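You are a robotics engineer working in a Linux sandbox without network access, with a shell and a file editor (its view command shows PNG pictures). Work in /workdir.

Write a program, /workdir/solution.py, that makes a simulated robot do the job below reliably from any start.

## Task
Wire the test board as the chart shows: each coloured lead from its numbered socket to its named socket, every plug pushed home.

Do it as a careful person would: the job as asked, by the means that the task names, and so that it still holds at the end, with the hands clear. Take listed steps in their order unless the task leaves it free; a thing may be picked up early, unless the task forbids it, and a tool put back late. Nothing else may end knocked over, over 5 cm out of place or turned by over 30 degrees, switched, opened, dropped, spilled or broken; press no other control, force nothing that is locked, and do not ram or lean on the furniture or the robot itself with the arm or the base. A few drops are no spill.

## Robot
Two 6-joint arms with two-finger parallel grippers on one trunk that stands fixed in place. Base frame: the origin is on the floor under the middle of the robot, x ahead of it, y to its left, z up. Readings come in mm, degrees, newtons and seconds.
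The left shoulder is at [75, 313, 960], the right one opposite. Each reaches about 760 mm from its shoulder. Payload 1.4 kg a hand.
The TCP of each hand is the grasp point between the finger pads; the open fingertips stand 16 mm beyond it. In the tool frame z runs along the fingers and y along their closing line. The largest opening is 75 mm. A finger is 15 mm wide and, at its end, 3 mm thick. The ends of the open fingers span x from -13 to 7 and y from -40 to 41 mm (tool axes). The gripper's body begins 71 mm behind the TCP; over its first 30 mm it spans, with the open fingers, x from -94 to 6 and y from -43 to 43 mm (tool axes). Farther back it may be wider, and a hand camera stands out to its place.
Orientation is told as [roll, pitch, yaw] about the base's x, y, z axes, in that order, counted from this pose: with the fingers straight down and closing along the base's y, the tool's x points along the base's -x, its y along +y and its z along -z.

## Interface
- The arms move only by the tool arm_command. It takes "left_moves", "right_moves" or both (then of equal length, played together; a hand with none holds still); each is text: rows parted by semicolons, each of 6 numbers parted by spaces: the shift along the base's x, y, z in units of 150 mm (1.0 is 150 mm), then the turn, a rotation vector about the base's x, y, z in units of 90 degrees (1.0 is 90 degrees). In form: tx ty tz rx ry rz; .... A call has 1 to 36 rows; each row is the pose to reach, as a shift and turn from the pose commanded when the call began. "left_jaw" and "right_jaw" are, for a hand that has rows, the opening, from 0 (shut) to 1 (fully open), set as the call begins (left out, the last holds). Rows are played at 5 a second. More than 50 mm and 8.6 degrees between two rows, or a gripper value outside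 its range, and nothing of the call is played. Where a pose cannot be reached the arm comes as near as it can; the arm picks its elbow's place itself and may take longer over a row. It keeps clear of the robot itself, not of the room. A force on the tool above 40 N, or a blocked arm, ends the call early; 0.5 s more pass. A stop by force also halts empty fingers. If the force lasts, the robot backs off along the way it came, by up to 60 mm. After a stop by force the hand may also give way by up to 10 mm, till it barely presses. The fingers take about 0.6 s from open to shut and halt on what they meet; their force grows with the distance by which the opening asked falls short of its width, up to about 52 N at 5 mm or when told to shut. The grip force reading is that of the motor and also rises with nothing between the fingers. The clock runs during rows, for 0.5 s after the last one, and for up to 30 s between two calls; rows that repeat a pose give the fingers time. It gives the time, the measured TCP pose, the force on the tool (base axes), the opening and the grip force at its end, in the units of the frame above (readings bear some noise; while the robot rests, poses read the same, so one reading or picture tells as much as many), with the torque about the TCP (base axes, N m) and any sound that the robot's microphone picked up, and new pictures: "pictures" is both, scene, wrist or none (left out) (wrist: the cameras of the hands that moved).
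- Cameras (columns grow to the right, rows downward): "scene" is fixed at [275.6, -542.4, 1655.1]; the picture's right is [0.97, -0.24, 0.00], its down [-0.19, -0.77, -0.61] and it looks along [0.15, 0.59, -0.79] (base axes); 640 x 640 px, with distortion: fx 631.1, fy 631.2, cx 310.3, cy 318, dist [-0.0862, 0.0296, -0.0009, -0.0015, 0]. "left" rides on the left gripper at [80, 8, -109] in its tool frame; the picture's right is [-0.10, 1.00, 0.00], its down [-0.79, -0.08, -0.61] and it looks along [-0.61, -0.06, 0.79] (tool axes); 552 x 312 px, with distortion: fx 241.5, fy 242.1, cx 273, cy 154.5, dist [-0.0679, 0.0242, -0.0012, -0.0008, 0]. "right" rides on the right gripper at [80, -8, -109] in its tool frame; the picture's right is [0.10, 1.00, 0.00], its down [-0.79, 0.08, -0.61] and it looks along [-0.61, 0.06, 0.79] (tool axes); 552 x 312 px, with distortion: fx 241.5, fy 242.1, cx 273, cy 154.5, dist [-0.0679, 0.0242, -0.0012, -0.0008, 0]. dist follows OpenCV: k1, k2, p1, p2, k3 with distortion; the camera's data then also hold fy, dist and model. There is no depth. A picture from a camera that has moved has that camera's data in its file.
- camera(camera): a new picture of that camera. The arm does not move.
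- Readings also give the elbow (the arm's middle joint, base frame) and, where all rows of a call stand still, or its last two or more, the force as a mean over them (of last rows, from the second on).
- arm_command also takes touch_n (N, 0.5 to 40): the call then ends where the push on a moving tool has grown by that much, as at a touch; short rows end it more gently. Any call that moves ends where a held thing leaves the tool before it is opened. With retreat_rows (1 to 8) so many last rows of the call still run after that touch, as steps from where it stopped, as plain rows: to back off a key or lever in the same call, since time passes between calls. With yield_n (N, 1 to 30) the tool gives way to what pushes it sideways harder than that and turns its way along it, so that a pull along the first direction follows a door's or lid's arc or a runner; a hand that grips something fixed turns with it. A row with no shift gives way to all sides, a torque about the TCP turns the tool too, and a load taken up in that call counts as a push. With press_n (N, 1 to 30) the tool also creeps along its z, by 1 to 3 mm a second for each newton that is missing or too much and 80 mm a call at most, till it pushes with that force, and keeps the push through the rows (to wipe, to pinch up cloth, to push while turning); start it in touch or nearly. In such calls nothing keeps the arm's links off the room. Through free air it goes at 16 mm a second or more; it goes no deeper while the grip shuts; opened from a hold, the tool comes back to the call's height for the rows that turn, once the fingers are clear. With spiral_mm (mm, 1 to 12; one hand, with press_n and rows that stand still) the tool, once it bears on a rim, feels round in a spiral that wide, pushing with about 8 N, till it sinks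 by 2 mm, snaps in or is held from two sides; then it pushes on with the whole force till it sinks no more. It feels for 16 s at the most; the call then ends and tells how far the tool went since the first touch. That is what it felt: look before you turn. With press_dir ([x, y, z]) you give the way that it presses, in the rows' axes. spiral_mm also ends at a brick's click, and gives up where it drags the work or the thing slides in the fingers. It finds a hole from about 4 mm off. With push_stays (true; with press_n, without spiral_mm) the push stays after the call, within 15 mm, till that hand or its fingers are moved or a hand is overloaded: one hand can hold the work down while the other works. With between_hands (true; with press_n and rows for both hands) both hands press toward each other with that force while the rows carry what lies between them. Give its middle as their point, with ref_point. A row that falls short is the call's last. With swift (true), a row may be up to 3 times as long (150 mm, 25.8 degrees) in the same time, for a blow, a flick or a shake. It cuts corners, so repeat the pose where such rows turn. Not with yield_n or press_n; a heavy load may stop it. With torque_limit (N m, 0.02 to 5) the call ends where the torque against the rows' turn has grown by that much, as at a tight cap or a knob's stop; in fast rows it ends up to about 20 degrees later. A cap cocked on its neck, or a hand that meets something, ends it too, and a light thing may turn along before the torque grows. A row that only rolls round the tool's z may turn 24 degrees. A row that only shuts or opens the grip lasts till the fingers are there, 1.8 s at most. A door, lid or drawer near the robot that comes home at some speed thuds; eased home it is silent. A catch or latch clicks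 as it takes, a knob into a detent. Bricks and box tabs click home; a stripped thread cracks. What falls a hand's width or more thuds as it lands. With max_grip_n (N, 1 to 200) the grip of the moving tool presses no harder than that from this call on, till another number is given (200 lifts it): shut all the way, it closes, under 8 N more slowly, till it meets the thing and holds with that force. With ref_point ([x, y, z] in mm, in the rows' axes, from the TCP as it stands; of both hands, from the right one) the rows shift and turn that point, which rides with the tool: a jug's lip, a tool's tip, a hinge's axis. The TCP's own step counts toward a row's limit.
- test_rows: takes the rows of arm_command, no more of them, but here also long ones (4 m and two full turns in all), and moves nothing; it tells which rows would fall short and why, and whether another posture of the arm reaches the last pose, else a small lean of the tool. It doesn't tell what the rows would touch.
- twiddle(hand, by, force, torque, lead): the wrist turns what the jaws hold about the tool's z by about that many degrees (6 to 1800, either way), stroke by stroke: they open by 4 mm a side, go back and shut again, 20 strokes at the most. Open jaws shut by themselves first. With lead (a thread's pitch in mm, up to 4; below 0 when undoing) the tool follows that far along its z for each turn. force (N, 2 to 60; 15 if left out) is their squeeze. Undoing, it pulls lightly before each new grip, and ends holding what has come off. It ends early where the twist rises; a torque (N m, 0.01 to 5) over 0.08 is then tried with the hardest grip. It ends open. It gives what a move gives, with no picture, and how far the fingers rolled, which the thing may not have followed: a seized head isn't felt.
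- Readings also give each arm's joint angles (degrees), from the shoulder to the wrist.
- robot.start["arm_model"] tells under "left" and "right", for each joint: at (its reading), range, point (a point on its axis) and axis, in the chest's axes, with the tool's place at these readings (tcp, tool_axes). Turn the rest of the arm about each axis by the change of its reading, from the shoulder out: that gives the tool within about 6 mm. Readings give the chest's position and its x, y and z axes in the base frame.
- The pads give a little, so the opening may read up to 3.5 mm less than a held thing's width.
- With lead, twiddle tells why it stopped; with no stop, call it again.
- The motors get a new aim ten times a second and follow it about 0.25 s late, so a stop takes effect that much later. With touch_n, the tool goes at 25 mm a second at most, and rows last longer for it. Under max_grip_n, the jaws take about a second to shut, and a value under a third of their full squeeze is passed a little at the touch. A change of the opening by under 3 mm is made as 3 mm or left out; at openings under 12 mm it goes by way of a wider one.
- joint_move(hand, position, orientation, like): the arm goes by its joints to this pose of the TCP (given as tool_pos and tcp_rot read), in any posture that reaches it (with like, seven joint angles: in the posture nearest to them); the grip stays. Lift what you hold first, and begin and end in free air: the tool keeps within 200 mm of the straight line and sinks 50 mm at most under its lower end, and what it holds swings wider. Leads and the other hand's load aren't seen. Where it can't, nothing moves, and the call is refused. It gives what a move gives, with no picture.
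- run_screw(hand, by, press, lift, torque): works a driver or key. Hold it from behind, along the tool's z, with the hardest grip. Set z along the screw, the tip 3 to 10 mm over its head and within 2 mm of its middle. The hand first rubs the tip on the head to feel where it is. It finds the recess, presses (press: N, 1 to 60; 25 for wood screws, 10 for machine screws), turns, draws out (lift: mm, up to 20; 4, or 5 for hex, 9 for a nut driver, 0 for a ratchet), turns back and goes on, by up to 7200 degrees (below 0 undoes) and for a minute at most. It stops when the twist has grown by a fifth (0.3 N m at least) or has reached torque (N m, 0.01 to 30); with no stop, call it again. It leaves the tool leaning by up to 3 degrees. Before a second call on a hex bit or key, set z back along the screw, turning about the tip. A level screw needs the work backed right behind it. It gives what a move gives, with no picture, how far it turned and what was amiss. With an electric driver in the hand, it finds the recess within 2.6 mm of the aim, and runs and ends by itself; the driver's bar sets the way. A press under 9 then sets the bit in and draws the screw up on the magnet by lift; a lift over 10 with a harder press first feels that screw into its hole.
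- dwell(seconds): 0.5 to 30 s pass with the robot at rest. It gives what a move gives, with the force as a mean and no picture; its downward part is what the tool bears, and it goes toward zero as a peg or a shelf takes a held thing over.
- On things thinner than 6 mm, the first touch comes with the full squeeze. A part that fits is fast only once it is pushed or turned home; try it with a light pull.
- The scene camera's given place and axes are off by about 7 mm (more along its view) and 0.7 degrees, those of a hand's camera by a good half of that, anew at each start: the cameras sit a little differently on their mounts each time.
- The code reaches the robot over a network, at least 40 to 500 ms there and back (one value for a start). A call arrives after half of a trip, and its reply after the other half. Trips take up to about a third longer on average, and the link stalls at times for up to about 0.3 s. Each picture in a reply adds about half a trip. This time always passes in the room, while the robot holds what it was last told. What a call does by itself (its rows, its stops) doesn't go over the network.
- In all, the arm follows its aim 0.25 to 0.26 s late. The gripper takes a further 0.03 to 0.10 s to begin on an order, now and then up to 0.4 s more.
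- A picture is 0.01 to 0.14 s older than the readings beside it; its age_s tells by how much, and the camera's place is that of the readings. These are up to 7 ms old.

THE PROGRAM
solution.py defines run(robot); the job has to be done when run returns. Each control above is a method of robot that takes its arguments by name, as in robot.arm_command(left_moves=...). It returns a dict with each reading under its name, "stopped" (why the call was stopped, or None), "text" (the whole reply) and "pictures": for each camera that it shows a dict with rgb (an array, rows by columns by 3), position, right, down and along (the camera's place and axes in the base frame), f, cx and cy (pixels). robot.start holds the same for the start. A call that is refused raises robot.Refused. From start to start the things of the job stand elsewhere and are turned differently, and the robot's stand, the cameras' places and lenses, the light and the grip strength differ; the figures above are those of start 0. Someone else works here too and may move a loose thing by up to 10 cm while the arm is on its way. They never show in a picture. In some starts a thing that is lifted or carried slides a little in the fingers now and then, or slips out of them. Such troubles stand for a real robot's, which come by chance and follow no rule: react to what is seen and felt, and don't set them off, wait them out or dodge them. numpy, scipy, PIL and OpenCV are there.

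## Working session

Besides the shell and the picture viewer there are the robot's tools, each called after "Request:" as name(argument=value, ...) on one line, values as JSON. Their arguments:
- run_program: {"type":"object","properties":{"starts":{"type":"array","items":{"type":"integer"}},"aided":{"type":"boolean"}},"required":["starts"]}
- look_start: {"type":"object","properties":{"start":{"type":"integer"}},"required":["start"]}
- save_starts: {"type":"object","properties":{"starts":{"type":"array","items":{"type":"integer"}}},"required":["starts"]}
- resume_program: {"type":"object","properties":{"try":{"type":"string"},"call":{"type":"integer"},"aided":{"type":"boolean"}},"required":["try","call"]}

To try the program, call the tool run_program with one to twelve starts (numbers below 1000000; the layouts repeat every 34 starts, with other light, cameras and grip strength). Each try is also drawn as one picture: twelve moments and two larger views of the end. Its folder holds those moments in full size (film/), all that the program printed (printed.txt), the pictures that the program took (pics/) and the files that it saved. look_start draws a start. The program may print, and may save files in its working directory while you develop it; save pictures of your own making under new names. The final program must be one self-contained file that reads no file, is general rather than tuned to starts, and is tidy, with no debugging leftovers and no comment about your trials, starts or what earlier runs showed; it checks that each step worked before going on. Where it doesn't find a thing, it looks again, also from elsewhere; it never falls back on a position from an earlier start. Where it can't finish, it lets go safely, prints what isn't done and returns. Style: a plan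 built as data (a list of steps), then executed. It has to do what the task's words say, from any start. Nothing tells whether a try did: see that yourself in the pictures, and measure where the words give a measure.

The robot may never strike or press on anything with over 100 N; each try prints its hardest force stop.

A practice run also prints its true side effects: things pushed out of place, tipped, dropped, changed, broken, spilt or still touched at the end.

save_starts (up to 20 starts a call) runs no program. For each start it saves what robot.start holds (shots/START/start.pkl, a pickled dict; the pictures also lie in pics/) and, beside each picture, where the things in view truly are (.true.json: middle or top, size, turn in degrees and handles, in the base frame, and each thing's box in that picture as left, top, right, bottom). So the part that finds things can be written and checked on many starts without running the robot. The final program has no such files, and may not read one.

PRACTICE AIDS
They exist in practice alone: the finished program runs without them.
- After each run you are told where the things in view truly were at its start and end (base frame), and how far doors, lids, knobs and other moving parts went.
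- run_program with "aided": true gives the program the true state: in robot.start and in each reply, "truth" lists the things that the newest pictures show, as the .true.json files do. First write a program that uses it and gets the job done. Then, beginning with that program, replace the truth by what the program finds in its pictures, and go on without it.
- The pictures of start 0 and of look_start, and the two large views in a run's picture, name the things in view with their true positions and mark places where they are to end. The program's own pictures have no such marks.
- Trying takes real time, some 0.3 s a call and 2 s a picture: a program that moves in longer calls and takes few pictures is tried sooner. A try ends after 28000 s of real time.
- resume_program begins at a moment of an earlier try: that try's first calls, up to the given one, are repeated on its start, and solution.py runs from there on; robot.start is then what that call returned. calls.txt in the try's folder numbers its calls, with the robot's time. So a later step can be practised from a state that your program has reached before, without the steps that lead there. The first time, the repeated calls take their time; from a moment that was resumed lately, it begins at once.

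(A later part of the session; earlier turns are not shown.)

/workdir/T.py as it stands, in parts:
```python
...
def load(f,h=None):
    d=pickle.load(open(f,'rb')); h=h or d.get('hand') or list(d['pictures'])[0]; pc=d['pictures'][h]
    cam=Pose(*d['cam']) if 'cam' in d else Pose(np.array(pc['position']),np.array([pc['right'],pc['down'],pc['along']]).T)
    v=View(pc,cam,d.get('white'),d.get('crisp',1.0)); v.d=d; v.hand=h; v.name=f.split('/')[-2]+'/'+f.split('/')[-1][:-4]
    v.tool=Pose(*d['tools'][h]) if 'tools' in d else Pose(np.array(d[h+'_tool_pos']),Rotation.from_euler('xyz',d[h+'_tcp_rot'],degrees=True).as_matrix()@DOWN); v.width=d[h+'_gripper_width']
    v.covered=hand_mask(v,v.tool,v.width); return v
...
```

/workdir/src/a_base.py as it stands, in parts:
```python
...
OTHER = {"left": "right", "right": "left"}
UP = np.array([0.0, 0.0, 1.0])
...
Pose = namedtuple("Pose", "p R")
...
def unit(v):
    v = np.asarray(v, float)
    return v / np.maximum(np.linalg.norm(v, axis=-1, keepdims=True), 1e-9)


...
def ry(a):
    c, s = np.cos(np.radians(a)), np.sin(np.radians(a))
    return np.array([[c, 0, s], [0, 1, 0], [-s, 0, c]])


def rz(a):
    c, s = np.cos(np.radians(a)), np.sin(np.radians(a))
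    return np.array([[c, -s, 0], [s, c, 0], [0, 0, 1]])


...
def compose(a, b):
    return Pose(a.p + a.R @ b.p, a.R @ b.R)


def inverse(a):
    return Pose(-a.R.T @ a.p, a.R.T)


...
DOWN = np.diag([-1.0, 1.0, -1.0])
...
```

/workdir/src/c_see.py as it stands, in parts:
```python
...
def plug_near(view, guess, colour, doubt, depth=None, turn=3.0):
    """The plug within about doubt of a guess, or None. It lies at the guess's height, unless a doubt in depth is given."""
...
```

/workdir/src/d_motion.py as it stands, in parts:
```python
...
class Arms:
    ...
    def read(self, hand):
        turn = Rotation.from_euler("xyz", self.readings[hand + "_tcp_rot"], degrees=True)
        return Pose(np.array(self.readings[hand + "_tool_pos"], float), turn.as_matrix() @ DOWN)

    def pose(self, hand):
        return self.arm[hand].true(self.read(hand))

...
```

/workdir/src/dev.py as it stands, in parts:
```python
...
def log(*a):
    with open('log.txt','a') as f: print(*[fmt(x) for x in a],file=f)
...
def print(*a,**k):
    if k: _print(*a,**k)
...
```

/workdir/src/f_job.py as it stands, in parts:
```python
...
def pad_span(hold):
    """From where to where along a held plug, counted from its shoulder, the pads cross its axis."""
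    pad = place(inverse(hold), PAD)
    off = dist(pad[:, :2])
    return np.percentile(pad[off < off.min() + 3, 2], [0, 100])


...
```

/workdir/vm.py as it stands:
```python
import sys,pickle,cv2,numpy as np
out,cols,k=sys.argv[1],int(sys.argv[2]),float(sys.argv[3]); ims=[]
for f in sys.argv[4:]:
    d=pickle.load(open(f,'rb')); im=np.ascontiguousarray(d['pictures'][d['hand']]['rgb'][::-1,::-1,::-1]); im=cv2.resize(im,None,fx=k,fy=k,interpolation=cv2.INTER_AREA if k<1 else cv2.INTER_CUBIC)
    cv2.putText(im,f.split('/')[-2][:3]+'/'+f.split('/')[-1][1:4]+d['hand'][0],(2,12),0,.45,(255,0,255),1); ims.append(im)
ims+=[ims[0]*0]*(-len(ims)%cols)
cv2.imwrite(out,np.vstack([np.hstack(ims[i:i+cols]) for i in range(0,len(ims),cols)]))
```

Request:
run_program(starts=[2994,2995,2999,3000])

```text
start 2994: the program ran to its end; ended at 3479 s after 1807 calls; force stops 2, the hardest at 52 N; side effects: none; picture: runs/045_start2994/film.png
truly, at the start (base frame, mm): red lead middle [405.0, -302.0, 743.0]; red plug middle [351.0, -217.0, 747.0], turned 21.0 degrees; red plug middle [390.0, -202.0, 747.0], turned 21.0 degrees; green lead middle [472.0, 426.0, 743.0]; green plug middle [430.0, 335.0, 747.0], turned 168.0 degrees; green plug middle [471.0, 326.0, 747.0], turned 168.0 degrees; blue lead middle [596.0, -294.0, 743.0]; blue plug middle [582.0, -194.0, 747.0], turned -4.0 degrees; blue plug middle [624.0, -197.0, 747.0], turned -4.0 degrees; orange lead middle [333.0, 348.0, 743.0]; orange plug middle [260.0, 279.0, 747.0], turned 146.0 degrees; orange plug middle [295.0, 255.0, 747.0], turned 146.0 degrees; purple lead middle [541.0, 413.0, 743.0]; purple plug middle [514.0, 316.0, 747.0], turned 177.0 degrees; purple plug middle [556.0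, 313.0, 747.0], turned 177.0 degrees; brown lead middle [477.0, -280.0, 743.0]
truly, at the end (base frame, mm): red lead middle [455.0, 186.0, 815.0]; red plug middle [380.0, 207.0, 788.0], turned -90.0 degrees; red plug middle [474.0, 124.0, 788.0], turned -90.0 degrees; green lead middle [442.0, 207.0, 809.0]; green plug middle [379.0, 165.0, 789.0], turned 90.0 degrees; green plug middle [474.0, 207.0, 788.0], turned 91.0 degrees; blue lead middle [456.0, 118.0, 826.0]; blue plug middle [379.0, 123.0, 788.0], turned -90.0 degrees; blue plug middle [474.0, 81.0, 788.0], turned -89.0 degrees; orange lead middle [460.0, 96.0, 821.0]; orange plug middle [474.0, 166.0, 788.0], turned 90.0 degrees; orange plug middle [379.0, 81.0, 788.0], turned -90.0 degrees; purple lead middle [423.0, -21.0, 791.0]; purple plug middle [379.0, 39.0, 788.0], turned 90.0 degrees; purple plug middle [474.0, -3.0, 788.0], turned 90.0 degrees; brown lead middle [472.0, -13.0, 800.0]

start 2995: the program ran to its end; ended at 2092 s after 1397 calls; force stops 1, the hardest at 50 N; side effects: none; picture: runs/045_start2995/film.png
truly, at the start (base frame, mm): red lead middle [404.0, -213.0, 743.0]; red plug middle [404.0, -112.0, 747.0], turned -12.0 degrees; red plug middle [445.0, -121.0, 747.0], turned -12.0 degrees; green lead middle [511.0, 433.0, 743.0]; green plug middle [480.0, 337.0, 747.0], turned 174.0 degrees; green plug middle [522.0, 333.0, 747.0], turned 174.0 degrees; blue lead middle [649.0, -257.0, 743.0]; blue plug middle [602.0, -169.0, 747.0], turned 16.0 degrees; blue plug middle [642.0, -157.0, 747.0], turned 16.0 degrees; orange lead middle [313.0, 500.0, 743.0]; orange plug middle [311.0, 399.0, 747.0], turned -169.0 degrees; orange plug middle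 [352.0, 407.0, 747.0], turned -169.0 degrees; purple lead middle [612.0, 445.0, 743.0]; purple plug middle [568.0, 354.0, 747.0], turned 166.0 degrees; purple plug middle [608.0, 344.0, 747.0], turned 166.0 degrees; brown lead middle [554.0, -233.0, 743.0]
truly, at the end (base frame, mm): red lead middle [506.0, 251.0, 796.0]; red plug middle [524.0, 174.0, 788.0], turned -89.0 degrees; red plug middle [429.0, 258.0, 788.0], turned -90.0 degrees; green lead middle [482.0, 201.0, 790.0]; green plug middle [430.0, 216.0, 789.0], turned 90.0 degrees; green plug middle [524.0, 257.0, 789.0], turned 89.0 degrees; blue lead middle [503.0, 201.0, 831.0]; blue plug middle [524.0, 132.0, 788.0], turned -90.0 degrees; blue plug middle [429.0, 173.0, 788.0], turned -90.0 degrees; orange lead middle [483.0, 145.0, 786.0]; orange plug middle [429.0, 131.0, 788.0], turned 90.0 degrees; orange plug middle [524.0, 215.0, 788.0], turned 89.0 degrees; purple lead middle [507.0, 107.0, 810.0]; purple plug middle [524.0, 47.0, 788.0], turned 91.0 degrees; purple plug middle [429.0, 89.0, 789.0], turned 89.0 degrees; brown lead middle [479.0, 6.0, 802.0]

start 2999: the program ran to its end; ended at 2715 s after 1611 calls; force stops 0; side effects: tb white lead a is still touched; picture: runs/045_start2999/film.png
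truly, at the start (base frame, mm): red lead middle [259.0, -128.0, 743.0]; red plug middle [292.0, -33.0, 747.0], turned -32.0 degrees; red plug middle [328.0, -55.0, 747.0], turned -31.0 degrees; green lead middle [504.0, 460.0, 743.0]; green plug middle [472.0, 365.0, 747.0], turned 173.0 degrees; green plug middle [513.0, 360.0, 747.0], turned 173.0 degrees; blue lead middle [602.0, -236.0, 743.0]; blue plug middle [628.0, -139.0, 747.0], turned -27.0 degrees; blue plug middle [665.0, -158.0, 747.0], turned -27.0 degrees; orange lead middle [295.0, 464.0, 743.0]; orange plug middle [311.0, 364.0, 747.0], turned -159.0 degrees; orange plug middle [352.0, 379.0, 747.0], turned -157.0 degrees; purple lead middle [631.0, 435.0, 743.0]; purple plug middle [572.0, 354.0, 747.0], turned 156.0 degrees; purple plug middle [611.0, 337.0, 747.0], turned 156.0 degrees; brown lead middle [405.0, -210.0, 743.0]
truly, at the end (base frame, mm): red lead middle [517.0, 218.0, 835.0]; red plug middle [524.0, 174.0, 788.0], turned -90.0 degrees; green lead middle [465.0, 214.0, 791.0]; green plug middle [524.0, 257.0, 788.0], turned 88.0 degrees; blue lead middle [494.0, 177.0, 811.0]; blue plug middle [524.0, 131.0, 788.0], turned -91.0 degrees; orange lead middle [478.0, 148.0, 790.0]; orange plug middle [428.0, 131.0, 788.0], turned 89.0 degrees; orange plug middle [524.0, 216.0, 788.0], turned 89.0 degrees; purple lead middle [480.0, 31.0, 811.0]; purple plug middle [524.0, 48.0, 788.0], turned 90.0 degrees; purple plug middle [429.0, 89.0, 788.0], turned 90.0 degrees; brown lead middle [525.0, 38.0, 821.0]; brown plug middle [524.0, -37.0, 788.0], turned 90.0 degrees; brown plug middle [429.0, 47.0, 788.0], turned 90.0 degrees; white lead middle [361.0, 49.0, 1113.0]

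start 3000: the program ran to its end; ended at 2239 s after 1275 calls; force stops 0; side effects: none; picture: runs/045_start3000/film.png
truly, at the start (base frame, mm): red lead middle [368.0, -358.0, 744.0]; red plug middle [346.0, -259.0, 747.0], turned 2.0 degrees; red plug middle [387.0, -258.0, 747.0], turned 1.0 degrees; green lead middle [425.0, 343.0, 743.0]; green plug middle [432.0, 242.0, 747.0], turned -164.0 degrees; green plug middle [472.0, 254.0, 747.0], turned -164.0 degrees; blue lead middle [562.0, -344.0, 743.0]; blue plug middle [536.0, -247.0, 747.0], turned 3.0 degrees; blue plug middle [578.0, -245.0, 747.0], turned 3.0 degrees; orange lead middle [290.0, 201.0, 743.0]; orange plug middle [240.0, 113.0, 747.0], turned 163.0 degrees; orange plug middle [280.0, 101.0, 747.0], turned 163.0 degrees; purple lead middle [558.0, 347.0, 743.0]; purple plug middle [514.0, 256.0, 747.0], turned 166.0 degrees; purple plug middle [555.0, 246.0, 747.0], turned 166.0 degrees; brown lead middle [486.0, -358.0, 743.0]
truly, at the end (base frame, mm): red lead middle [453.0, 116.0, 811.0]; red plug middle [379.0, 157.0, 788.0], turned -89.0 degrees; red plug middle [474.0, 73.0, 788.0], turned -89.0 degrees; green lead middle [468.0, 95.0, 811.0]; green plug middle [474.0, 157.0, 788.0], turned 90.0 degrees; green plug middle [378.0, 115.0, 788.0], turned 89.0 degrees; blue lead middle [423.0, 21.0, 812.0]; blue plug middle [474.0, 31.0, 788.0], turned -90.0 degrees; blue plug middle [379.0, 73.0, 788.0], turned -91.0 degrees; orange lead middle [473.0, 42.0, 803.0]; orange plug middle [474.0, 115.0, 788.0], turned 91.0 degrees; orange plug middle [379.0, 31.0, 788.0], turned 89.0 degrees; purple lead middle [465.0, 12.0, 815.0]; purple plug middle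 [474.0, -53.0, 788.0], turned -90.0 degrees; purple plug middle [379.0, -11.0, 788.0], turned -89.0 degrees; brown lead middle [420.0, -98.0, 802.0]
```

```bash
cd /workdir; for s in 2994 2995 2999 3000; do ./S 045_start$s 700; grep -E '^(heights_seen|inspect)' runs/045_start$s/log.txt | cut -c1-260; done
```

```text
orange(l): pick@56 give@77 take@89 catc@103 plug@119 take@150!check_grips<the plug has s> pick@178!reach_in.move<a move was sto> pick@202!reach_in.move<a move was sto> pull@227 catc@248!best<no pose with r> give@279 take@293 catc@324 plug@386 take@438 plug@457
green(l): pick@499 give@517 take@531 catc@545 plug@560 take@603 plug@624
purple(l): pick@649 give@671 take@685 catc@699 plug@714 take@761 plug@779
brown(r): pick@805 give@829 take@843 catc@858 plug@873 take@917 plug@936
yellow(r): pick@975 give@998 take@1010 catc@1024 plug@1040 take@1086 plug@1105
red(l): pick@1147 take@1170 catc@1185 plug@1200 take@1246 plug@1267
blue(l): pick@1289 take@1326 catc@1341 plug@1356 take@1401 plug@1421
white(l): pick@1446 give@1468 take@1481 catc@1495 plug@1512 take@1573 plug@1592
call(1): end@04:48:58END [('re', 2), ('gr', 2), ('bl', 2), ('or', 2), ('pu', 2), ('br', 2), ('wh', 2), ('ye', 2)] t 3431.6
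heights_seen 0.3s [[0.3], [-0.1]]
inspect 0.3s True [('red', 0), ('green', 0), ('blue', 0), ('orange', 2), ('purple', 0), ('brown', 0), ('white', 0), ('yellow', 0)] t 1039.8 04:14:56
heights_seen 2.0s [[0.9], [1.6, 0.4, 0.3], [0.3], [0.6], [0.4], [-0.2], [1.1], [0.2], [0.1], [-0.2], [0.1], [0.2], [0.4], [-0.3], [0.4], [0.4]]
inspect 2.0s True [('red', 2), ('green', 2), ('blue', 2), ('orange', 2), ('purple', 2), ('brown', 2), ('white', 2), ('yellow', 2)] t 3471.7 04:49:14

orange(l): pick@52 give@68 take@81 catc@96 plug@111 take@140 plug@158
green(l): pick@197 give@220 take@234 catc@248 plug@263 take@308 plug@326
purple(l): pick@371 give@394 take@407 catc@421 plug@436 take@467 plug@485
brown(l): pick@525 take@546 catc@561 plug@576 take@625 plug@642
yellow(l): pick@755 take@778 catc@793 plug@808 take@843 plug@861
red(l): pick@887 take@908 catc@922 plug@937 take@978 plug@996
blue(l): pick@1020!grip_lying<it is not wher> pick@1031!reach_in.move<a move was sto> pick@1049 take@1091 catc@1106 plug@1121 take@1162 plug@1181
white(l): pick@1217 give@1238 take@1251 catc@1265 plug@1280 take@1331 plug@1350
call(1): end@04:31:33END [('re', 2), ('gr', 2), ('bl', 2), ('or', 2), ('pu', 2), ('br', 2), ('wh', 2), ('ye', 2)] t 2077.3
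heights_seen 0.8s [[0.2], [0.8], [0.8], [1.4], [0.4], [0.1], [0.7], [0.0], [0.2], [0.7], [0.5], [-0.1], [0.7], [0.1], [0.5], [0.3]]
inspect 0.8s True [('red', 2), ('green', 2), ('blue', 2), ('orange', 2), ('purple', 2), ('brown', 2), ('white', 2), ('yellow', 2)] t 2086.4 04:31:36

orange(l): pick@52 give@71 take@83 catc@97 plug@111 take@140 plug@159
green(l): pick@198 give@218 take@231 catc@246 plug@259 take@288 plug@306
purple(l): pick@346 give@370 take@384!hand_over<the plug could> take@415 catc@428 plug@443 take@473 plug@493
brown(r): pick@531 give@555 take@568 catc@582 plug@596 take@631 plug@647
yellow(r): pick@688 give@713 take@727 catc@740 plug@754 take@787 plug@804
red(l): pick@842 take@863 catc@878 plug@893 take@921 plug@942
blue(l): pick@966 take@985 catc@1000 plug@1013 take@1044 plug@1063
white(l): pick@1101 give@1123 take@1134 catc@1149!check_grips<the plug has s> pick@1187 give@1253 take@1265 catc@1280!travel<a pose is out> give@1296 take@1310 catc@1324!travel<a pose is out> pick@1384 give@1402 take@1415 catc@1430!find_hanging<the hanging pl> pick@1480 give@1499 take@1513 catc@1529!find_hanging<the hanging pl> pick@1561 give@1577!hand_over<the plug could> give@1611

orange(l): pick@56 give@76 take@90 catc@103 plug@117 take@156 plug@174
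green(l): pick@210 give@231 take@243 catc@257 plug@273 take@317 plug@335
purple(r): pick@375 take@396 catc@411 plug@426 take@461 plug@479
brown(r): pick@518 give@538 take@551 catc@566 plug@582 take@612 plug@631
yellow(r): pick@659 give@680 take@693 catc@706 plug@720 take@753 plug@773
red(l): pick@809 take@829 catc@843 plug@858 take@892 plug@912
blue(l): pick@938 take@958 catc@973 plug@988 take@1024 plug@1042
white(r): pick@1068 take@1091 catc@1105 plug@1156 take@1203 plug@1221
call(1): end@04:32:24END [('re', 2), ('gr', 2), ('bl', 2), ('or', 2), ('pu', 2), ('br', 2), ('wh', 2), ('ye', 2)] t 2212.2
heights_seen 1.2s [[0.3], [0.0], [0.8], [-0.2], [0.7], [0.1], [0.2], [0.0], [-0.2], [0.1], [0.7], [0.1], [0.2], [0.2], [0.6], [0.5]]
inspect 1.2s True [('red', 2), ('green', 2), ('blue', 2), ('orange', 2), ('purple', 2), ('brown', 2), ('white', 2), ('yellow', 2)] t 2232.4 04:32:30
```

```bash
cd /workdir; ./K 045_start2994 150 40 . 190; echo; ./K 045_start2999 1149 50 . 190 | head -32
```

```text
KEEP take_from_helper orange left call 150 real 04:05:16 {right: front}
look r 38
held_plug 45.51 [-8.7 -0.3 7.9] slant 88.83 lean 114.99 centre [496.3 -44.5 938.9]
mv l [435.2 175.8 852.7] [0 -25.8 1.3] err [0.5 0.3 -0.8] F [-1.1 -0.6 -1.6] w 25
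mv l [436 174.6 974.2] [0.2 -25.7 1] err [1.3 -0.9 0.6] F [-0.7 0.5 -2.9] w 25
mv l [279.3 428.8 1001.5] [0.1 -0.1 -0] err [-0.7 -1.2 1.5] F [-3.8 -0.8 -3.2] w 25
meeting left [472.7 115.5 1047.7] [-112.1 -73.9 57.2] 24.77 right [484.2 79.8 1039] [-72 -27.5 114.9] 57.89 margin 38.36
mv r [491.5 -62.9 979.7] [-56.1 25.4 96.3] err [0.4 0.9 -2.6] F [-0.3 -0.9 -2.6] w 12.9
mv r [484.3 77 1035.5] [-71 -26.7 114.1] err [0.1 -2.8 -3.5] F [-0.6 -1.7 0] w 12.9
mv r [484.3 77.1 1035.2] [-71 -26.7 114.2] err [0.1 -2.7 -3.8] F [-0.64 -1.08 0.65] w 12.9
mv l [432.6 173 1040.2] [-112 -73.8 57.2] err [0.7 1.2 -0.2] F [0.1 -0.12 2.12] w 25
look r 39
held_plug 37.42 [-9.1 -0.3 8] slant 89.12 lean 63.03 centre [483.2 97.9 1042.4]
look l 40
plug_near 43.06 d [2.8 3.7 0.8] turn 2.81 [485.7 101.7 1043.8] wide 36 lean 61
mv l [460.1 138.4 1043.4] [-104.9 -72.8 52.1] err [-0.2 2.1 -0.1] F [-3.59 2.13 0.04] w 25
look l 41
plug_near 41.41 d [-0.2 -2.9 0] turn 0.88 [485.5 98.8 1043.9] wide 36 lean 60
mv l [476.5 113.8 1046.8] [-102.6 -72.7 50.1] err [1 2.4 1] F [-1.22 3.14 -0.75] w 25
mv l [476 113.4 1046.4] [-102.3 -72.6 49.7] err [1.6 2.2 1.6] F [-1.14 1.43 -0.82] w 25
mv l [477.8 115.2 1045.1] [-102.1 -72.2 49.9] err [3.3 4 0.4] F [-1.32 2.56 1.34] w 15.9
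mv r [485 76.7 1036.1] [-71.3 -26.8 113.8] err [0.8 -3.2 -2.9] F [-1.59 -2.84 -0.17] w 25.9 stopped in row 2 left hand: the held thing left the tool; the commanded pose is now the
mv r [428.1 43.2 1057.1] [-71.8 -27 114.6] err [-0.3 2.6 1.1] F [2.3 2.3 -0.4] w 25.9
STEPFAIL take_from_helper orange thehas slipped in the left hand [take_from_helper hand_over check_grips]
mv r [279.5 -427.3 1001.1] [0.1 -0.4 -0.5] err [-0.5 2.7 1.1] F [-1.76 0.75 -2.14] w 25.9
mv r [280.7 -431.2 999.3] [0.2 -0.1 0.3] err [0.7 -1.2 -0.7] F [-0.89 0.53 -0.88] w 25.9
mv l [287.2 212.6 948.8] [-17.4 -10.4 -19.9] err [0.4 2.2 -1.2] F [-1 1.1 0.7] w 2.6
mv l [285.7 210.8 813.4] [-17.4 -10.1 -19.9] err [-1.1 0.4 -1.6] F [-0.14 0.01 1.05] w 2.6
mv l [285.5 210.8 813.2] [-17.4 -10.1 -19.9] err [-1.3 0.4 -1.7] F [0.05 -0.06 -0.1] w 33.5
mv l [282 233.2 869.3] [-17.2 -9.7 -19.6] err [-1.8 2.5 -2] F [0.8 -0.9 -3.6] w 33.5
put_down left
mv l [283.4 233.1 870.8] [-17.2 -9.9 -19.6] err [-0.4 2.4 -0.6] F [-0.28 -0.34 -1.64] w 33.5
mv r [280.3 -432.2 999.8] [0.2 -0.2 0] err [0.3 -2.2 -0.2] F [0.86 0.32 0.5] w 33.9
mv l [281.6 233.3 960.2] [-17.2 -9.8 -19.8] err [-2.2 2.6 -1.2] F [-0.3 -0.5 -2.2] w 33.5
mv l [279.3 430.9 999.4] [0.3 -0.2 0.3] err [-0.7 0.9 -0.6] F [-2.66 -1.16 -1.59] w 33.5
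mv r [280.2 -432.2 999.7] [0.2 -0.1 0] err [0.2 -2.2 -0.3] F [0.74 0.19 0.21] w 33.9

KEEP catch white left call 1149 real 04:26:31 {left: neck}
mv l [423.1 18.4 1316.4] [109.4 10.7 -164.4] err [3.1 -1.6 -3.6] F [-2.6 2.29 -2.33] w 15
mv r [367.2 -80.8 1270.1] [-87.3 5.2 128.5] err [1.8 0 1.8] F [0.74 0.54 1] w 74.6
mv r [304.4 7 1014.9] [-0.1 -75.1 14.4] err [1.3 1.2 0.4] F [0.14 -0.21 1.32] w 74.6
look r 213
hanging_plug exp [401.9 30.5 1008] 73.16 [456.5 -16.7 963.6]
look r 214
hanging_plug exp [401.9 30.5 1008] 77.02 [457.3 -16.5 963.3]
mv r [419.3 -57.2 964.7] [1.5 -74.6 43.8] err [1.2 -0.7 -2.2] F [-2.73 -1.82 0.25] w 74.6
look r 215
hanging_plug exp [457.3 -16.5 963.3] 73.68 [559 2.6 942.2]
plug_from [545.2 -7.1 940.6] wide -89 lean 89
mv r [419.5 -57.2 965] [0.8 -74.7 44.6] err [1.5 -0.7 -1.8] F [-3.4 -1.4 0.2] w 39.7
mv r [505.4 -28.7 1002.4] [19 -22 -1.2] err [1.9 1.9 0.9] F [-3.07 -1.49 -1.07] w 39.7
mv r [514.3 -21.3 974.1] [18.8 -21.4 -1.1] err [-0.4 -0.8 0.8] F [-2.94 -2.23 -0.11] w 39.7
look r 216
plug_near 30.21 d [2 -0.3 2.5] turn 2.7 [547.1 -6.8 943.2] wide -88 lean 88
mv r [528.1 -12.2 950.1] [19 -22 0.7] err [1.2 -0.6 0] F [-6.32 -3.36 -1.46] w 39.7
mv r [527 -13.2 947.1] [19.1 -21.6 1.2] err [1.5 -1.4 -3.8] F [7.34 4.19 1.66] w 39.7
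mv r [528.1 -11.5 953.2] [19.5 -22.3 1.2] err [3 -0.4 -1.1] F [-5.27 -2.56 -2.58] w 39.7
mv r [527.1 -10.9 954.2] [19.4 -22.3 1.2] err [2.1 0.2 -0.2] F [-3.12 -1.77 -0.95] w 0
mv r [527 -11.1 953.2] [19.4 -22.3 1.3] err [2 0.1 -1.1] F [-2.65 -1.65 -1.78] w 40
mv r [493.8 -43.9 1038.8] [19.4 -22.5 0.9] err [3.5 1.5 -2.8] F [-1 -0.6 -3.2] w 40
mv r [486.1 -50.2 1021.9] [19.2 -21.9 1] err [1 0.4 -2.9] F [7.3 3.7 2.6] w 40
mv r [474.2 -63.3 1058.6] [19.6 -22.5 1] err [2.9 1 -1.1] F [-3.9 -1.5 -4] w 40
mv r [280.7 -430.3 1000.6] [0.2 -0.3 -0] err [0.7 -0.3 0.6] F [0.15 -0.79 1.11] w 40
mv l [423.2 18 1316.9] [109.4 10.9 -124.4] err [3.2 -2 -3.1] F [-1.85 1.84 -1.88] w 15
mv r [280.3 -430 1000] [0.3 -0.2 -0] err [0.3 0 -0] F [1 -1.3 1] w 75
mv r [300.5 -7.9 1014.6] [0.4 -74.6 12.6] err [0.6 0.9 -0.3] F [-0.4 -0.34 1.13] w 75
look r 217
hanging_plug exp [399.2 13.6 1008.4] 62.75 [457.5 -23.6 1038.3]
look r 218
```

```bash
cd /workdir; ./K 045_start2999 1149 70 . 170 | tail -n +33 | head -30; R=runs/045_start2999; Q=runs/045_start2994; python3 vm.py v/m1.png 3 0.9 $Q/v039.pkl $Q/v040.pkl $Q/v041.pkl $R/v213.pkl $R/v215.pkl $R/v216.pkl $R/v217.pkl $R/v219.pkl $R/v220.pkl
```

```text
hanging_plug exp [399.2 13.6 1008.4] 64.01 [457.9 -24.1 1038.5]
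mv r [420.6 -62.8 1042.6] [0.8 -75.5 43.7] err [2.4 0.7 0.5] F [-2.87 -1.7 -1.51] w 75
STEPFAIL catch white thehas slipped in the left hand [catch find_hanging face_hanging travel check_grips]
mv r [281.2 -428.8 999.8] [0.1 -0.6 -0.2] err [1.2 1.2 -0.2] F [-2.67 1.05 -2.16] w 75
mv l [511.8 504 1159.4] [94.7 0.2 -45.8] err [2.5 -1 -0.6] F [-3.88 -0.57 -1.36] w 2.8
mv l [472.5 464.9 966] [80.1 0.1 -28.4] err [3.3 -0 1] F [-0.1 -0.1 3.2] w 2.8
mv l [472 464.4 949.4] [79.9 0.4 -28.5] err [2.8 -0.5 -0.6] F [-1.33 0.07 2.09] w 2.8
mv l [472.1 463.9 963.3] [80 0.3 -28.5] err [2.9 -1 -1.7] F [1.8 0 -3.3] w 2.8
mv l [346.7 364 792.1] [-18.1 -11.3 14.8] err [7.5 -0.9 2.1] F [0.01 -0.31 4.86] w 2.8
mv l [342.8 362.6 790.8] [-18 -10.2 14.8] err [3.6 -2.3 0.8] F [-0.99 -0.65 2.06] w 33.8
mv l [327.9 378.6 845.1] [-17.6 -9.8 15] err [2.7 -1.3 -1.3] F [1.1 -0.2 -2.7] w 33.7
put_down left
mv l [327.7 379.4 845.6] [-17.5 -9.8 15] err [2.5 -0.5 -0.7] F [0.84 -0.48 -2.2] w 33.7
mv r [281.3 -429.5 999.6] [-0 -0.2 -0.1] err [1.4 0.5 -0.4] F [-0.52 0.15 -0.11] w 34.1
mv l [283.5 428.8 999.5] [-0.2 -0.1 0.3] err [3.5 -1.2 -0.5] F [1.28 0.78 0.44] w 33.7
mv r [281.3 -429.5 999.6] [-0 -0.2 -0.1] err [1.3 0.5 -0.4] F [-0.44 0.09 -0.13] w 34.1
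```

View /workdir/v/m1.png

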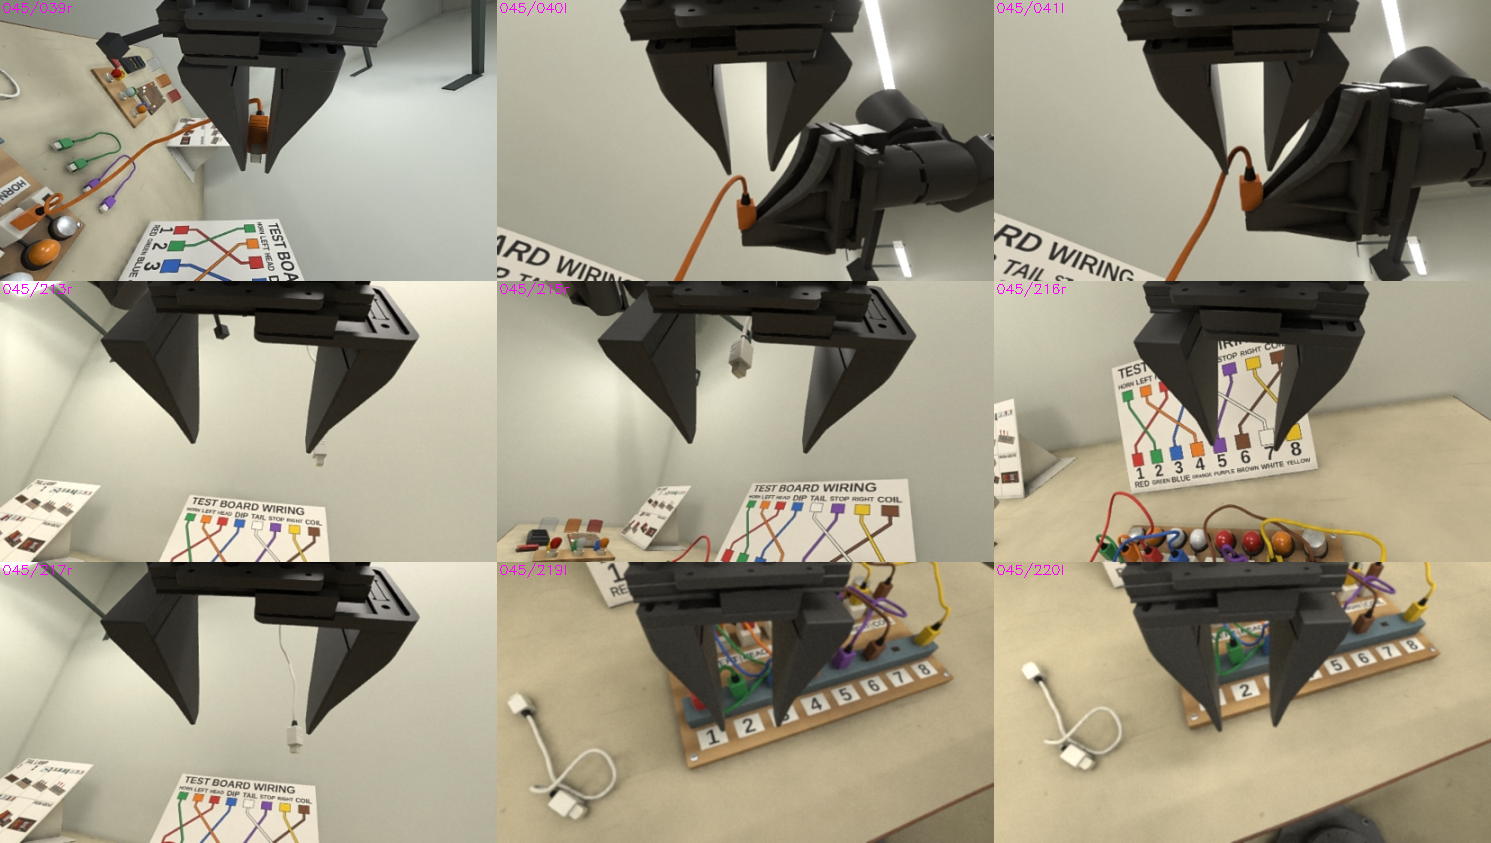

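```bash
cd /workdir; ./K 045_start2999 1134 30 . 150; cat > ev_take.py <<'E'
import glob,re,sys
import numpy as np
W=[]
for d in sorted(glob.glob('runs/04[1-9]_start*')+glob.glob('runs/05*_start*')):
    B=open(d+'/log.txt').read().split('KEEP ')[1:]
    for blk in B:
        w=blk.split('\n')[0].split()
        if w[0]!='take_from_helper' or 'meeting' not in blk: continue
        h=w[2][0]; o='l' if h=='r' else 'r'
        ws=[float(x) for x in re.findall(r'  mv %s .* w ([\d.]+)'%h,blk.split('meeting')[1])]
        gw=[float(x) for x in re.findall(r'  mv %s .* w ([\d.]+)'%o,blk)][0]
        takes=[b for a,b in zip(ws,ws[1:]) if a>22 and b<22]
        hp=re.findall(r'held_plug \S+ (\S+) (\[.*?\]) slant (\S+)',blk)
        if not takes: continue
        sup,p,sl=hp[-1]; p=np.array(eval(p)); sl=float(sl); tip=np.array([np.sin(np.radians(sl)),0,np.cos(np.radians(sl))])
        W.append((d[5:],w[1][:2],w[4],gw,takes,float(sup),p.tolist(),sl,'FAIL' if 'STEPFAIL' in blk else ''))
if __name__=='__main__':
    t=np.array([w[4][-1] for w in W]); print(len(t),np.unique(t,return_counts=True))
    for w in W:
        if len(w[4])>1 or w[4][-1]>15.45 or w[-1] or w[4][-1]<14.8: print(*w)
E
python3 ev_take.py
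```

```text
KEEP take_from_helper white left call 1134 real 04:26:12 {right: front}
look r 208
held_plug 30.35 [-3.9 0.7 10.8] slant 95.13 lean 106.07 centre [405.1 7.8 1250.1]
mv l [407.6 88.5 1266.3] [107.3 -16.2 176.4] err [3.4 -1.3 0.6] F [-2.72 -1.16 -0.91] w 30.2
meeting left [420 0 1260] [96 0 -171.8] 32.59 right [420.4 -37.5 1264.6] [-87 5.2 128.5] 22.74 margin 48.59
mv r [422.2 -37.2 1260.3] [-85.9 5 128.8] err [1.8 0.4 -4.3] F [2.2 1.5 2.79] w 15.4
mv l [413.8 69 1251.5] [95.9 -0.2 -172] err [3.7 0.1 -1.2] F [1.99 0.43 -0.64] w 30.2
look r 209
held_plug 26.38 [-3.9 0.7 10.8] slant 95.23 lean 95.08 centre [421.9 -18 1257.5]
look l 210
plug_near 53.56 d [-1.7 8.4 1.6] turn 2.26 [419.8 -9.3 1259] wide 77 lean 95
mv l [418.8 33.3 1251.3] [97.1 -3.2 -171.4] err [3.3 0.2 -2.1] F [-2.68 1.94 -1.67] w 30.2
look l 211
plug_near 67.88 d [0.9 2.4 -0.4] turn 1.4 [420.8 -6.7 1258.7] wide 78 lean 95
mv l [420.5 12.4 1259.3] [96.4 -2.4 -171.7] err [3.1 1.4 0.5] F [-3.2 3.91 -2.82] w 30.2
mv l [420.7 10.4 1257.9] [96.1 -2.2 -171.6] err [3.1 0.5 1.5] F [-1.23 2.57 -0.17] w 30.2
mv l [420.4 10.3 1257.5] [96.1 -2.2 -171.7] err [2.8 -0.4 2.2] F [1.14 1.27 1.57] w 30.2
mv l [420.7 10.1 1256.8] [96.2 -2.1 -171.5] err [3.1 -0.6 1.5] F [0.45 1.85 0.54] w 15
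mv r [422 -37.9 1261.9] [-86.3 5.3 128.1] err [1.6 -0.4 -2.8] F [0.33 -0.38 -0.12] w 30.2
mv r [367.4 -79.7 1270.1] [-87.3 5.2 128.6] err [1.9 1.1 1.8] F [2 0.9 2.4] w 30.2
look l 212
held_plug 14.37 [4.9 0.9 31.2] slant 24.5 lean 96.21 centre [423.6 -10.7 1257.7]
held_plug 19.85 [3.1 0.7 31.2] slant 4.39 lean 96.5 centre [425.5 -9.3 1257.5]
266 (array([14.8, 14.9, 15. , 15.1, 15.2, 15.3, 15.4, 15.5, 15.6, 15.8, 15.9,
       16.1, 16.2, 16.6, 16.8]), array([ 7, 15, 36, 53, 65, 39, 33,  6,  5,  1,  1,  1,  1,  2,  1]))
041_start14 re 394 14.8 [15.5] 37.31 [-10.9, 0.5, 8.8] 85.66 
041_start14 or 752 15.3 [15.5] 35.61 [-5.9, 0.5, 11.8] 94.63 
041_start14 bl 1173 15.1 [15.5] 38.3 [-11.1, 0.4, 7.8] 75.76 
041_start30 pu 1495 12.9 [15.6] 37.49 [-10.1, 0.1, 8.2] 92.01 
042_start19 wh 1175 15.1 [16.9, 16.9, 16.8] 46.38 [-11.6, -0.5, 7.6] 73.97 FAIL
042_start19 wh 1209 15.1 [16.6, 16.6, 16.1] 51.66 [-13.4, -0.7, 8.1] 78.58 FAIL
042_start4 br 516 15.0 [17.0, 15.1] 42.52 [-10.8, -0.0, 8.7] 81.94 
042_start4 re 797 15.0 [16.9, 15.1] 38.59 [-10.4, -0.1, 8.9] 82.65 
042_start6 or 132 13.1 [15.6] 42.66 [-9.7, 0.4, 8.0] 89.01 
043_start1047 gr 287 14.9 [15.8] 30.55 [-8.9, -0.4, 8.2] 90.96 
044_start2040 pu 500 12.9 [3.1, 15.4] 24.54 [4.4, 0.6, 24.0] 32.02 
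044_start2055 or 151 13.0 [15.6] 51.66 [7.4, -0.4, 25.3] 34.15 
044_start2055 pu 446 15.1 [16.4, 15.1] 29.21 [7.0, -0.5, 26.0] 33.62 
044_start2055 br 863 15.1 [16.9, 16.9, 16.6] 28.99 [-9.7, -0.4, 7.9] 89.28 FAIL
044_start2055 br 898 15.1 [16.9, 16.9, 15.3] 19.97 [8.7, -0.3, 29.7] 36.05 
045_start2994 or 150 12.9 [15.9] 37.42 [-9.1, -0.3, 8.0] 89.12 FAIL
045_start2994 or 293 15.0 [16.4, 17.2, 15.5] 25.22 [3.5, 0.0, 31.5] 21.76 
045_start2994 wh 1481 15.2 [16.2] 23.99 [5.4, -0.2, 30.8] 36.34 
045_start2995 re 978 12.9 [15.6] 53.13 [9.8, -0.9, 27.5] 33.79 
045_start2995 bl 1162 12.9 [15.6] 59.51 [9.4, -0.1, 26.1] 34.21 
045_start2999 pu 384 15.2 [16.6, 16.6, 16.6] 36.08 [-6.2, 0.7, 11.8] 94.01 FAIL
045_start3000 gr 243 14.7 [15.5] 37.44 [1.5, -0.8, 25.8] 24.39 
045_start3000 re 829 14.9 [15.5] 25.7 [2.5, -0.1, 30.6] 24.43 
```

```bash
cd /workdir; cat > ev_take2.py <<'E'
from T import *
import re
def hold(p,sl,cross=False):
    tip=ry(sl)@UP; R=np.c_[[0,1,0],np.cross(tip,[0,1,0]),tip]; return Pose(np.array(p)*[1,0,1],R@rz(90*cross))
rows=[]
for d in sorted(glob.glob('runs/04[1-9]_start*')+glob.glob('runs/05*_start*')):
    B=open(d+'/log.txt').read().split('KEEP ')[1:]
    for i,blk in enumerate(B):
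        w=blk.split('\n')[0].split()
        if w[0]!='take_from_helper' or 'meeting' not in blk or 'STEPFAIL' in blk: continue
        h=w[2][0]; o='l' if h=='r' else 'r'
        ws=[float(x) for x in re.findall(r'  mv %s .* w ([\d.]+)'%h,blk.split('meeting')[1])]
        gw=[float(x) for x in re.findall(r'  mv %s .* w ([\d.]+)'%o,blk)][0]
        takes=[b for a,b in zip(ws,ws[1:]) if a>22 and b<22]
        H=lambda t:[(float(s),hold(eval(p),float(sl))) for s,p,sl in re.findall(r'held_plug \S+ (\S+) (\[.*?\]) slant (\S+)',t)]
        g=H(blk.split('meeting')[0])[0][1]; nxt=[b for b in B[i+1:i+3] if b.startswith('plug_in')]
        if not nxt or not H(nxt[0]): continue
        s,t=H(nxt[0])[0]; rear=pad_span(g)[0]; cross=gw<14.3
        rows.append((cross,rear,-10-np.clip(-rear-5+2*cross,0,5),pad_span(t)[1],s,takes[-1],len(takes),d[5:],w[1][:2],w[4],'T' if nxt[0] is B[i+1] else 'U',B[i-1][:4]))
for cross in (0,1):
  for prev in ('give','pick','plug'):
    A=np.array([r[1:7] for r in rows if r[0]==cross and r[-1]==prev])
    if len(A): print(cross,prev,len(A),'rear',np.percentile(A[:,0],[0,10,50,90,100]),'got',np.percentile(A[:,2],[0,10,50,90,100]),'got-want',np.percentile(A[:,2]-A[:,1],[0,10,50,90,100]),'gap',np.percentile(A[:,0]-A[:,2],[0,10,50,90,100]))
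for r in sorted(rows,key=lambda r:r[3])[:12]: print(*[round(float(x),1) if not isinstance(x,str) else x for x in r])
E
python3 ev_take2.py; ./K 045_start2999 384 40 'held|near|look|w 1[567]' 150
```

```text
0 give 75 rear [-7.6 -5.6 -3.7 -2.7 -1.5] got [-17.9 -14.2 -12.1 -10.8  -7.5] got-want [-7.9 -3.8 -2.  -0.6  2.6] gap [ 2.4  6.3  8.4 10.4 13.7]
0 pick 48 rear [-7.6 -6.9 -5.5 -3.6 -0.6] got [-18.3 -15.8 -13.7 -11.1  -5.8] got-want [-7.6 -5.5 -2.7 -0.9  4.2] gap [ 1.6  5.9  8.  11.1 13.5]
0 plug 80 rear [-7.3 -5.3 -3.8 -2.2  1.6] got [-16.3 -14.6 -11.8 -10.1  -5. ] got-want [-6.3 -4.5 -1.8  0.3  5.1] gap [-0.1  5.7  8.2 10.7 13.1]
1 give 2 rear [-4.5 -4.4 -4.2 -4.  -3.9] got [-19.1 -18.  -13.4  -8.9  -7.7] got-want [-7.6 -6.6 -2.2  2.1  3.2] gap [ 3.8  4.9  9.2 13.6 14.6]
1 plug 41 rear [-6.7 -4.8 -3.8 -2.3 -0.3] got [-17.2 -15.9 -13.1 -10.5  -8.5] got-want [-5.5 -5.1 -2.8  0.5  2.6] gap [ 4.4  6.8  9.8 12.1 13.2]
1.0 -4.5 -11.5 -19.1 29.2 15.1 1.0 044_start2055 br 799 U give
0.0 -7.6 -12.6 -18.3 45.2 14.9 1.0 045_start2999 bl 985 U pick
0.0 -4.2 -10.0 -17.9 27.0 15.5 3.0 045_start2994 or 293 U give
0.0 -4.1 -10.0 -17.6 41.9 15.2 1.0 045_start2994 re 1170 U pick
0.0 -7.0 -12.0 -17.4 37.5 15.2 1.0 045_start2995 ye 778 U pick
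1.0 -4.9 -11.9 -17.2 21.4 15.1 1.0 043_start1047 bl 1490 T plug
0.0 -5.8 -10.8 -16.8 44.4 15.1 1.0 045_start3000 bl 958 U pick
0.0 -4.2 -10.0 -16.7 50.0 15.1 1.0 044_start2040 gr 298 U give
1.0 -4.2 -11.2 -16.4 39.6 15.0 1.0 042_start19 br 557 T plug
1.0 -6.7 -13.7 -16.4 45.9 15.2 1.0 045_start2995 gr 308 T plug
0.0 -4.1 -10.0 -16.3 35.9 15.0 1.0 045_start2994 ye 1086 T plug
0.0 -6.3 -11.3 -16.1 34.9 15.2 1.0 044_start2050 or 148 T plug
look r 79
held_plug 37.47 [-6.1 0.7 11.7] slant 94.32 lean 90.12 centre [404.2 9.8 1259.3]
mv r [434.9 -33.7 1252.8] [-92.1 -5.9 151.7] err [-0.1 1 -4] F [1.98 0.6 1.84] w 15.2
look r 80
held_plug 36.08 [-6.2 0.7 11.8] slant 94.01 lean 83.46 centre [425.4 -14.3 1254.4]
look l 81
plug_near 41.66 d [-1.7 2.8 2.2] turn 2.16 [423.3 -11.1 1257] wide -44 lean 82
look l 82
plug_near 52.31 d [-0.6 2.7 0.8] turn 1.86 [422.6 -8.5 1257.9] wide -52 lean 81
mv l [417.6 5.8 1260.4] [80.8 -0.8 -147.3] err [0.6 -0.6 0.1] F [0.72 0.3 2.07] w 16.6
look l 83
plug_near 64.64 d [-0.1 4.1 3] turn 1.89 [426.2 -10.8 1257.3] wide -34 lean 85
look l 84
plug_near 58.17 d [-1.8 3.1 0.2] turn 2.22 [424.5 -7.5 1257.9] wide -39 lean 83
mv l [418.5 8.1 1259] [83.3 -2 -148.3] err [1 -0.3 -0] F [-0.03 0.71 0.1] w 16.6
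look l 85
plug_near 47.71 d [-0.6 3.5 2.2] turn 1.27 [425.6 -11.4 1257.6] wide -52 lean 83
look l 86
plug_near 57.51 d [-1.5 2.3 1.6] turn 0.58 [424.1 -9.1 1259.1] wide -55 lean 84
mv l [417.2 7.8 1262.1] [82.9 -0.4 -148.4] err [1.1 -0.3 -0.9] F [-0.36 0.59 -0.6] w 16.6
```

```bash
cd /workdir; cat > ev_take3.py <<'E'
from T import *
import re
def hold(p,sl,cross=False):
    tip=ry(sl)@UP; R=np.c_[[0,1,0],np.cross(tip,[0,1,0]),tip]; return Pose(np.array(p),R@rz(90*cross))
def cases(pat='runs/04[3-9]_start*'):
  for d in sorted(glob.glob(pat)):
    B=open(d+'/log.txt').read().split('KEEP ')[1:]
    for i,blk in enumerate(B):
        w=blk.split('\n')[0].split()
        if w[0]!='take_from_helper' or 'meeting' not in blk or 'STEPFAIL' in blk: continue
        h=w[2][0]; o='l' if h=='r' else 'r'
        gw=[float(x) for x in re.findall(r'  mv %s .* w ([\d.]+)'%o,blk)][0]
        H=lambda t,c=False:[(float(s),hold(eval(p),float(sl),c)) for s,p,sl in re.findall(r'held_plug \S+ (\S+) (\[.*?\]) slant (\S+)',t)]
        post=blk.split('meeting')[1]; g=H(post,gw<14.3)[0][1]; nxt=[b for b in B[i+1:i+3] if b.startswith('plug_in')]
        if not nxt or not H(nxt[0]): continue
        s,t=H(nxt[0])[0]
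        if s<28: continue
        looks=re.findall(r'look %s (\d+).*\nplug_near'%h,post)[-2:]
        mv=[m for m in re.findall(r'  mv %s t \S+ (\[.*?\]) (\[.*?\]) .* w ([\d.]+)'%h,post) if float(m[2])<22][0]
        if len(re.findall('plug_near',post))>2: continue
        tool=Pose(np.array(eval(mv[0])),Rotation.from_euler('xyz',eval(mv[1]),degrees=True).as_matrix()@DOWN)
        V=[load(d+'/v%03d.pkl'%int(n)) for n in looks]
        yield d[5:],w[1],w[4],V,compose(Pose(*V[0].d['tools'][OTHER[w[2]]]),g),tool,t,gw<14.3,pad_span(g)[0]
if __name__=='__main__':
    full=plug_model; out=defaultdict(list)
    for run,col,call,V,guess,tool,t,cross,rear in cases():
        for name,cutz in (('full',99),('z<-6',-6),('z<-12',-12)):
            def plug_model(eye):
                e=full(eye); return e._replace(weight=e.weight*(e.points[...,2]<cutz))
            p=guess
            for v,(a,b) in zip(V,((14,4.0),(3,2.0))):
                plug_model=plug_model if v is V[1] else plug_model
                r=plug_near(v,p,col,a,b,2.0)
                if not r: break
                p=r.pose
            if not r: out[name+' none'].append(1); continue
            got=compose(inverse(tool),p); e=(t.p-got.p)@t.R
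            out[name].append([e[2],e[1],e[0],r.support])
    for k,A in out.items():
        A=np.array(A); print(k,len(A),*(np.percentile(A,[0,10,50,90,100],axis=0).T if A.ndim>1 else ()))
E
time python3 ev_take3.py
```

```text
full 140 [-1.2  0.7  2.6  4.9  6.7] [-1.6 -0.2  1.1  2.2 11.1] [-2.2 -1.   0.2  1.2  2.1] [28.8 34.9 47.9 64.4 88.8]
z<-6 140 [-1.2  0.7  2.6  4.9  6.7] [-1.6 -0.2  1.1  2.2 11.1] [-2.2 -1.   0.2  1.2  2.1] [28.8 34.9 47.9 64.4 88.8]
z<-12 140 [-1.2  0.7  2.6  4.9  6.7] [-1.6 -0.2  1.1  2.2 11.1] [-2.2 -1.   0.2  1.2  2.1] [28.8 34.9 47.9 64.4 88.8]
real	3m13.060s
user	1m52.974s
sys	0m17.157s
```

```bash
cd /workdir; cat > ev_take4.py <<'E'
import T
from ev_take3 import *
full=T.plug_model; out=defaultdict(list); k=0
for run,col,call,V,guess,tool,t,cross,rear in cases('runs/04[45]_start*'):
    r=plug_near(V[0],guess,col,14,4.0,2.0)
    if not r: continue
    for name,cutz,depth in (('full',99,2),('full d5',99,5),('z<-6',-6,2),('z<-6 d5',-6,5),('z<-12 d5',-12,5),('z>-26 d5',-26,5)):
        def model(eye):
            e=full(eye); return e._replace(weight=e.weight*((e.points[...,2]<cutz) if cutz!=-26 else (e.points[...,2]>cutz)))
        T.plug_model=model
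        q=plug_near(V[1],r.pose,col,3,depth,2.0); T.plug_model=full
        if not q: out[name+' none'].append(1); continue
        got=compose(inverse(tool),q.pose); e=(t.p-got.p)@t.R; sight=unit(q.pose.p-V[1].pose.p); es=(tool.R@(t.p-got.p))
        out[name].append([e[2],e[1],es@sight,q.support])
for k,A in out.items():
    A=np.array(A); print(k,len(A),*(np.percentile(A,[0,10,50,90,100],axis=0).T if A.ndim>1 else ()))
E
time python3 ev_take4.py
```

```text
full 90 [-1.2  1.   3.2  5.1  6.7] [-1.6  0.1  1.2  2.2 11.1] [-0.9  0.8  2.9  4.6 11.6] [29.9 35.1 52.8 67.  88.8]
full d5 90 [-2.8  0.7  3.4  5.8  6.8] [-4.7 -0.7  1.2  3.2 12. ] [-5.3  0.1  3.1  5.4 12.8] [29.7 35.7 52.8 67.8 88.4]
z<-6 88 [-5.9 -0.5  3.1  5.1  6.3] [-2.2  0.5  2.2  3.8  9.6] [-3.2  0.9  3.5  5.5 11.2] [24.1 27.5 36.8 51.4 65.2]
z<-6 d5 88 [-5.5  0.3  3.8  6.1  7.1] [-3.1 -0.1  3.   5.5 11.6] [-4.9  0.7  4.4  7.4 12. ] [23.8 27.5 37.4 51.5 65.5]
z<-12 d5 86 [-3.3  0.1  3.4  6.2  7.4] [-3.3  0.1  3.2  7.1 10.4] [-2.4  1.4  4.6  7.4 12. ] [20.4 26.9 33.7 42.2 51.6]
z>-26 d5 82 [-2.7  1.   3.3  6.1  9. ] [-2.4 -0.4  1.5  4.3 12.1] [-1.   0.2  3.4  6.6 12.3] [20.1 25.7 45.2 58.6 74.5]
z<-6 none 2
z<-6 d5 none 2
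z>-26 d5 none 8
z<-12 d5 none 4
real	0m48.727s
user	0m37.927s
sys	0m2.917s
```

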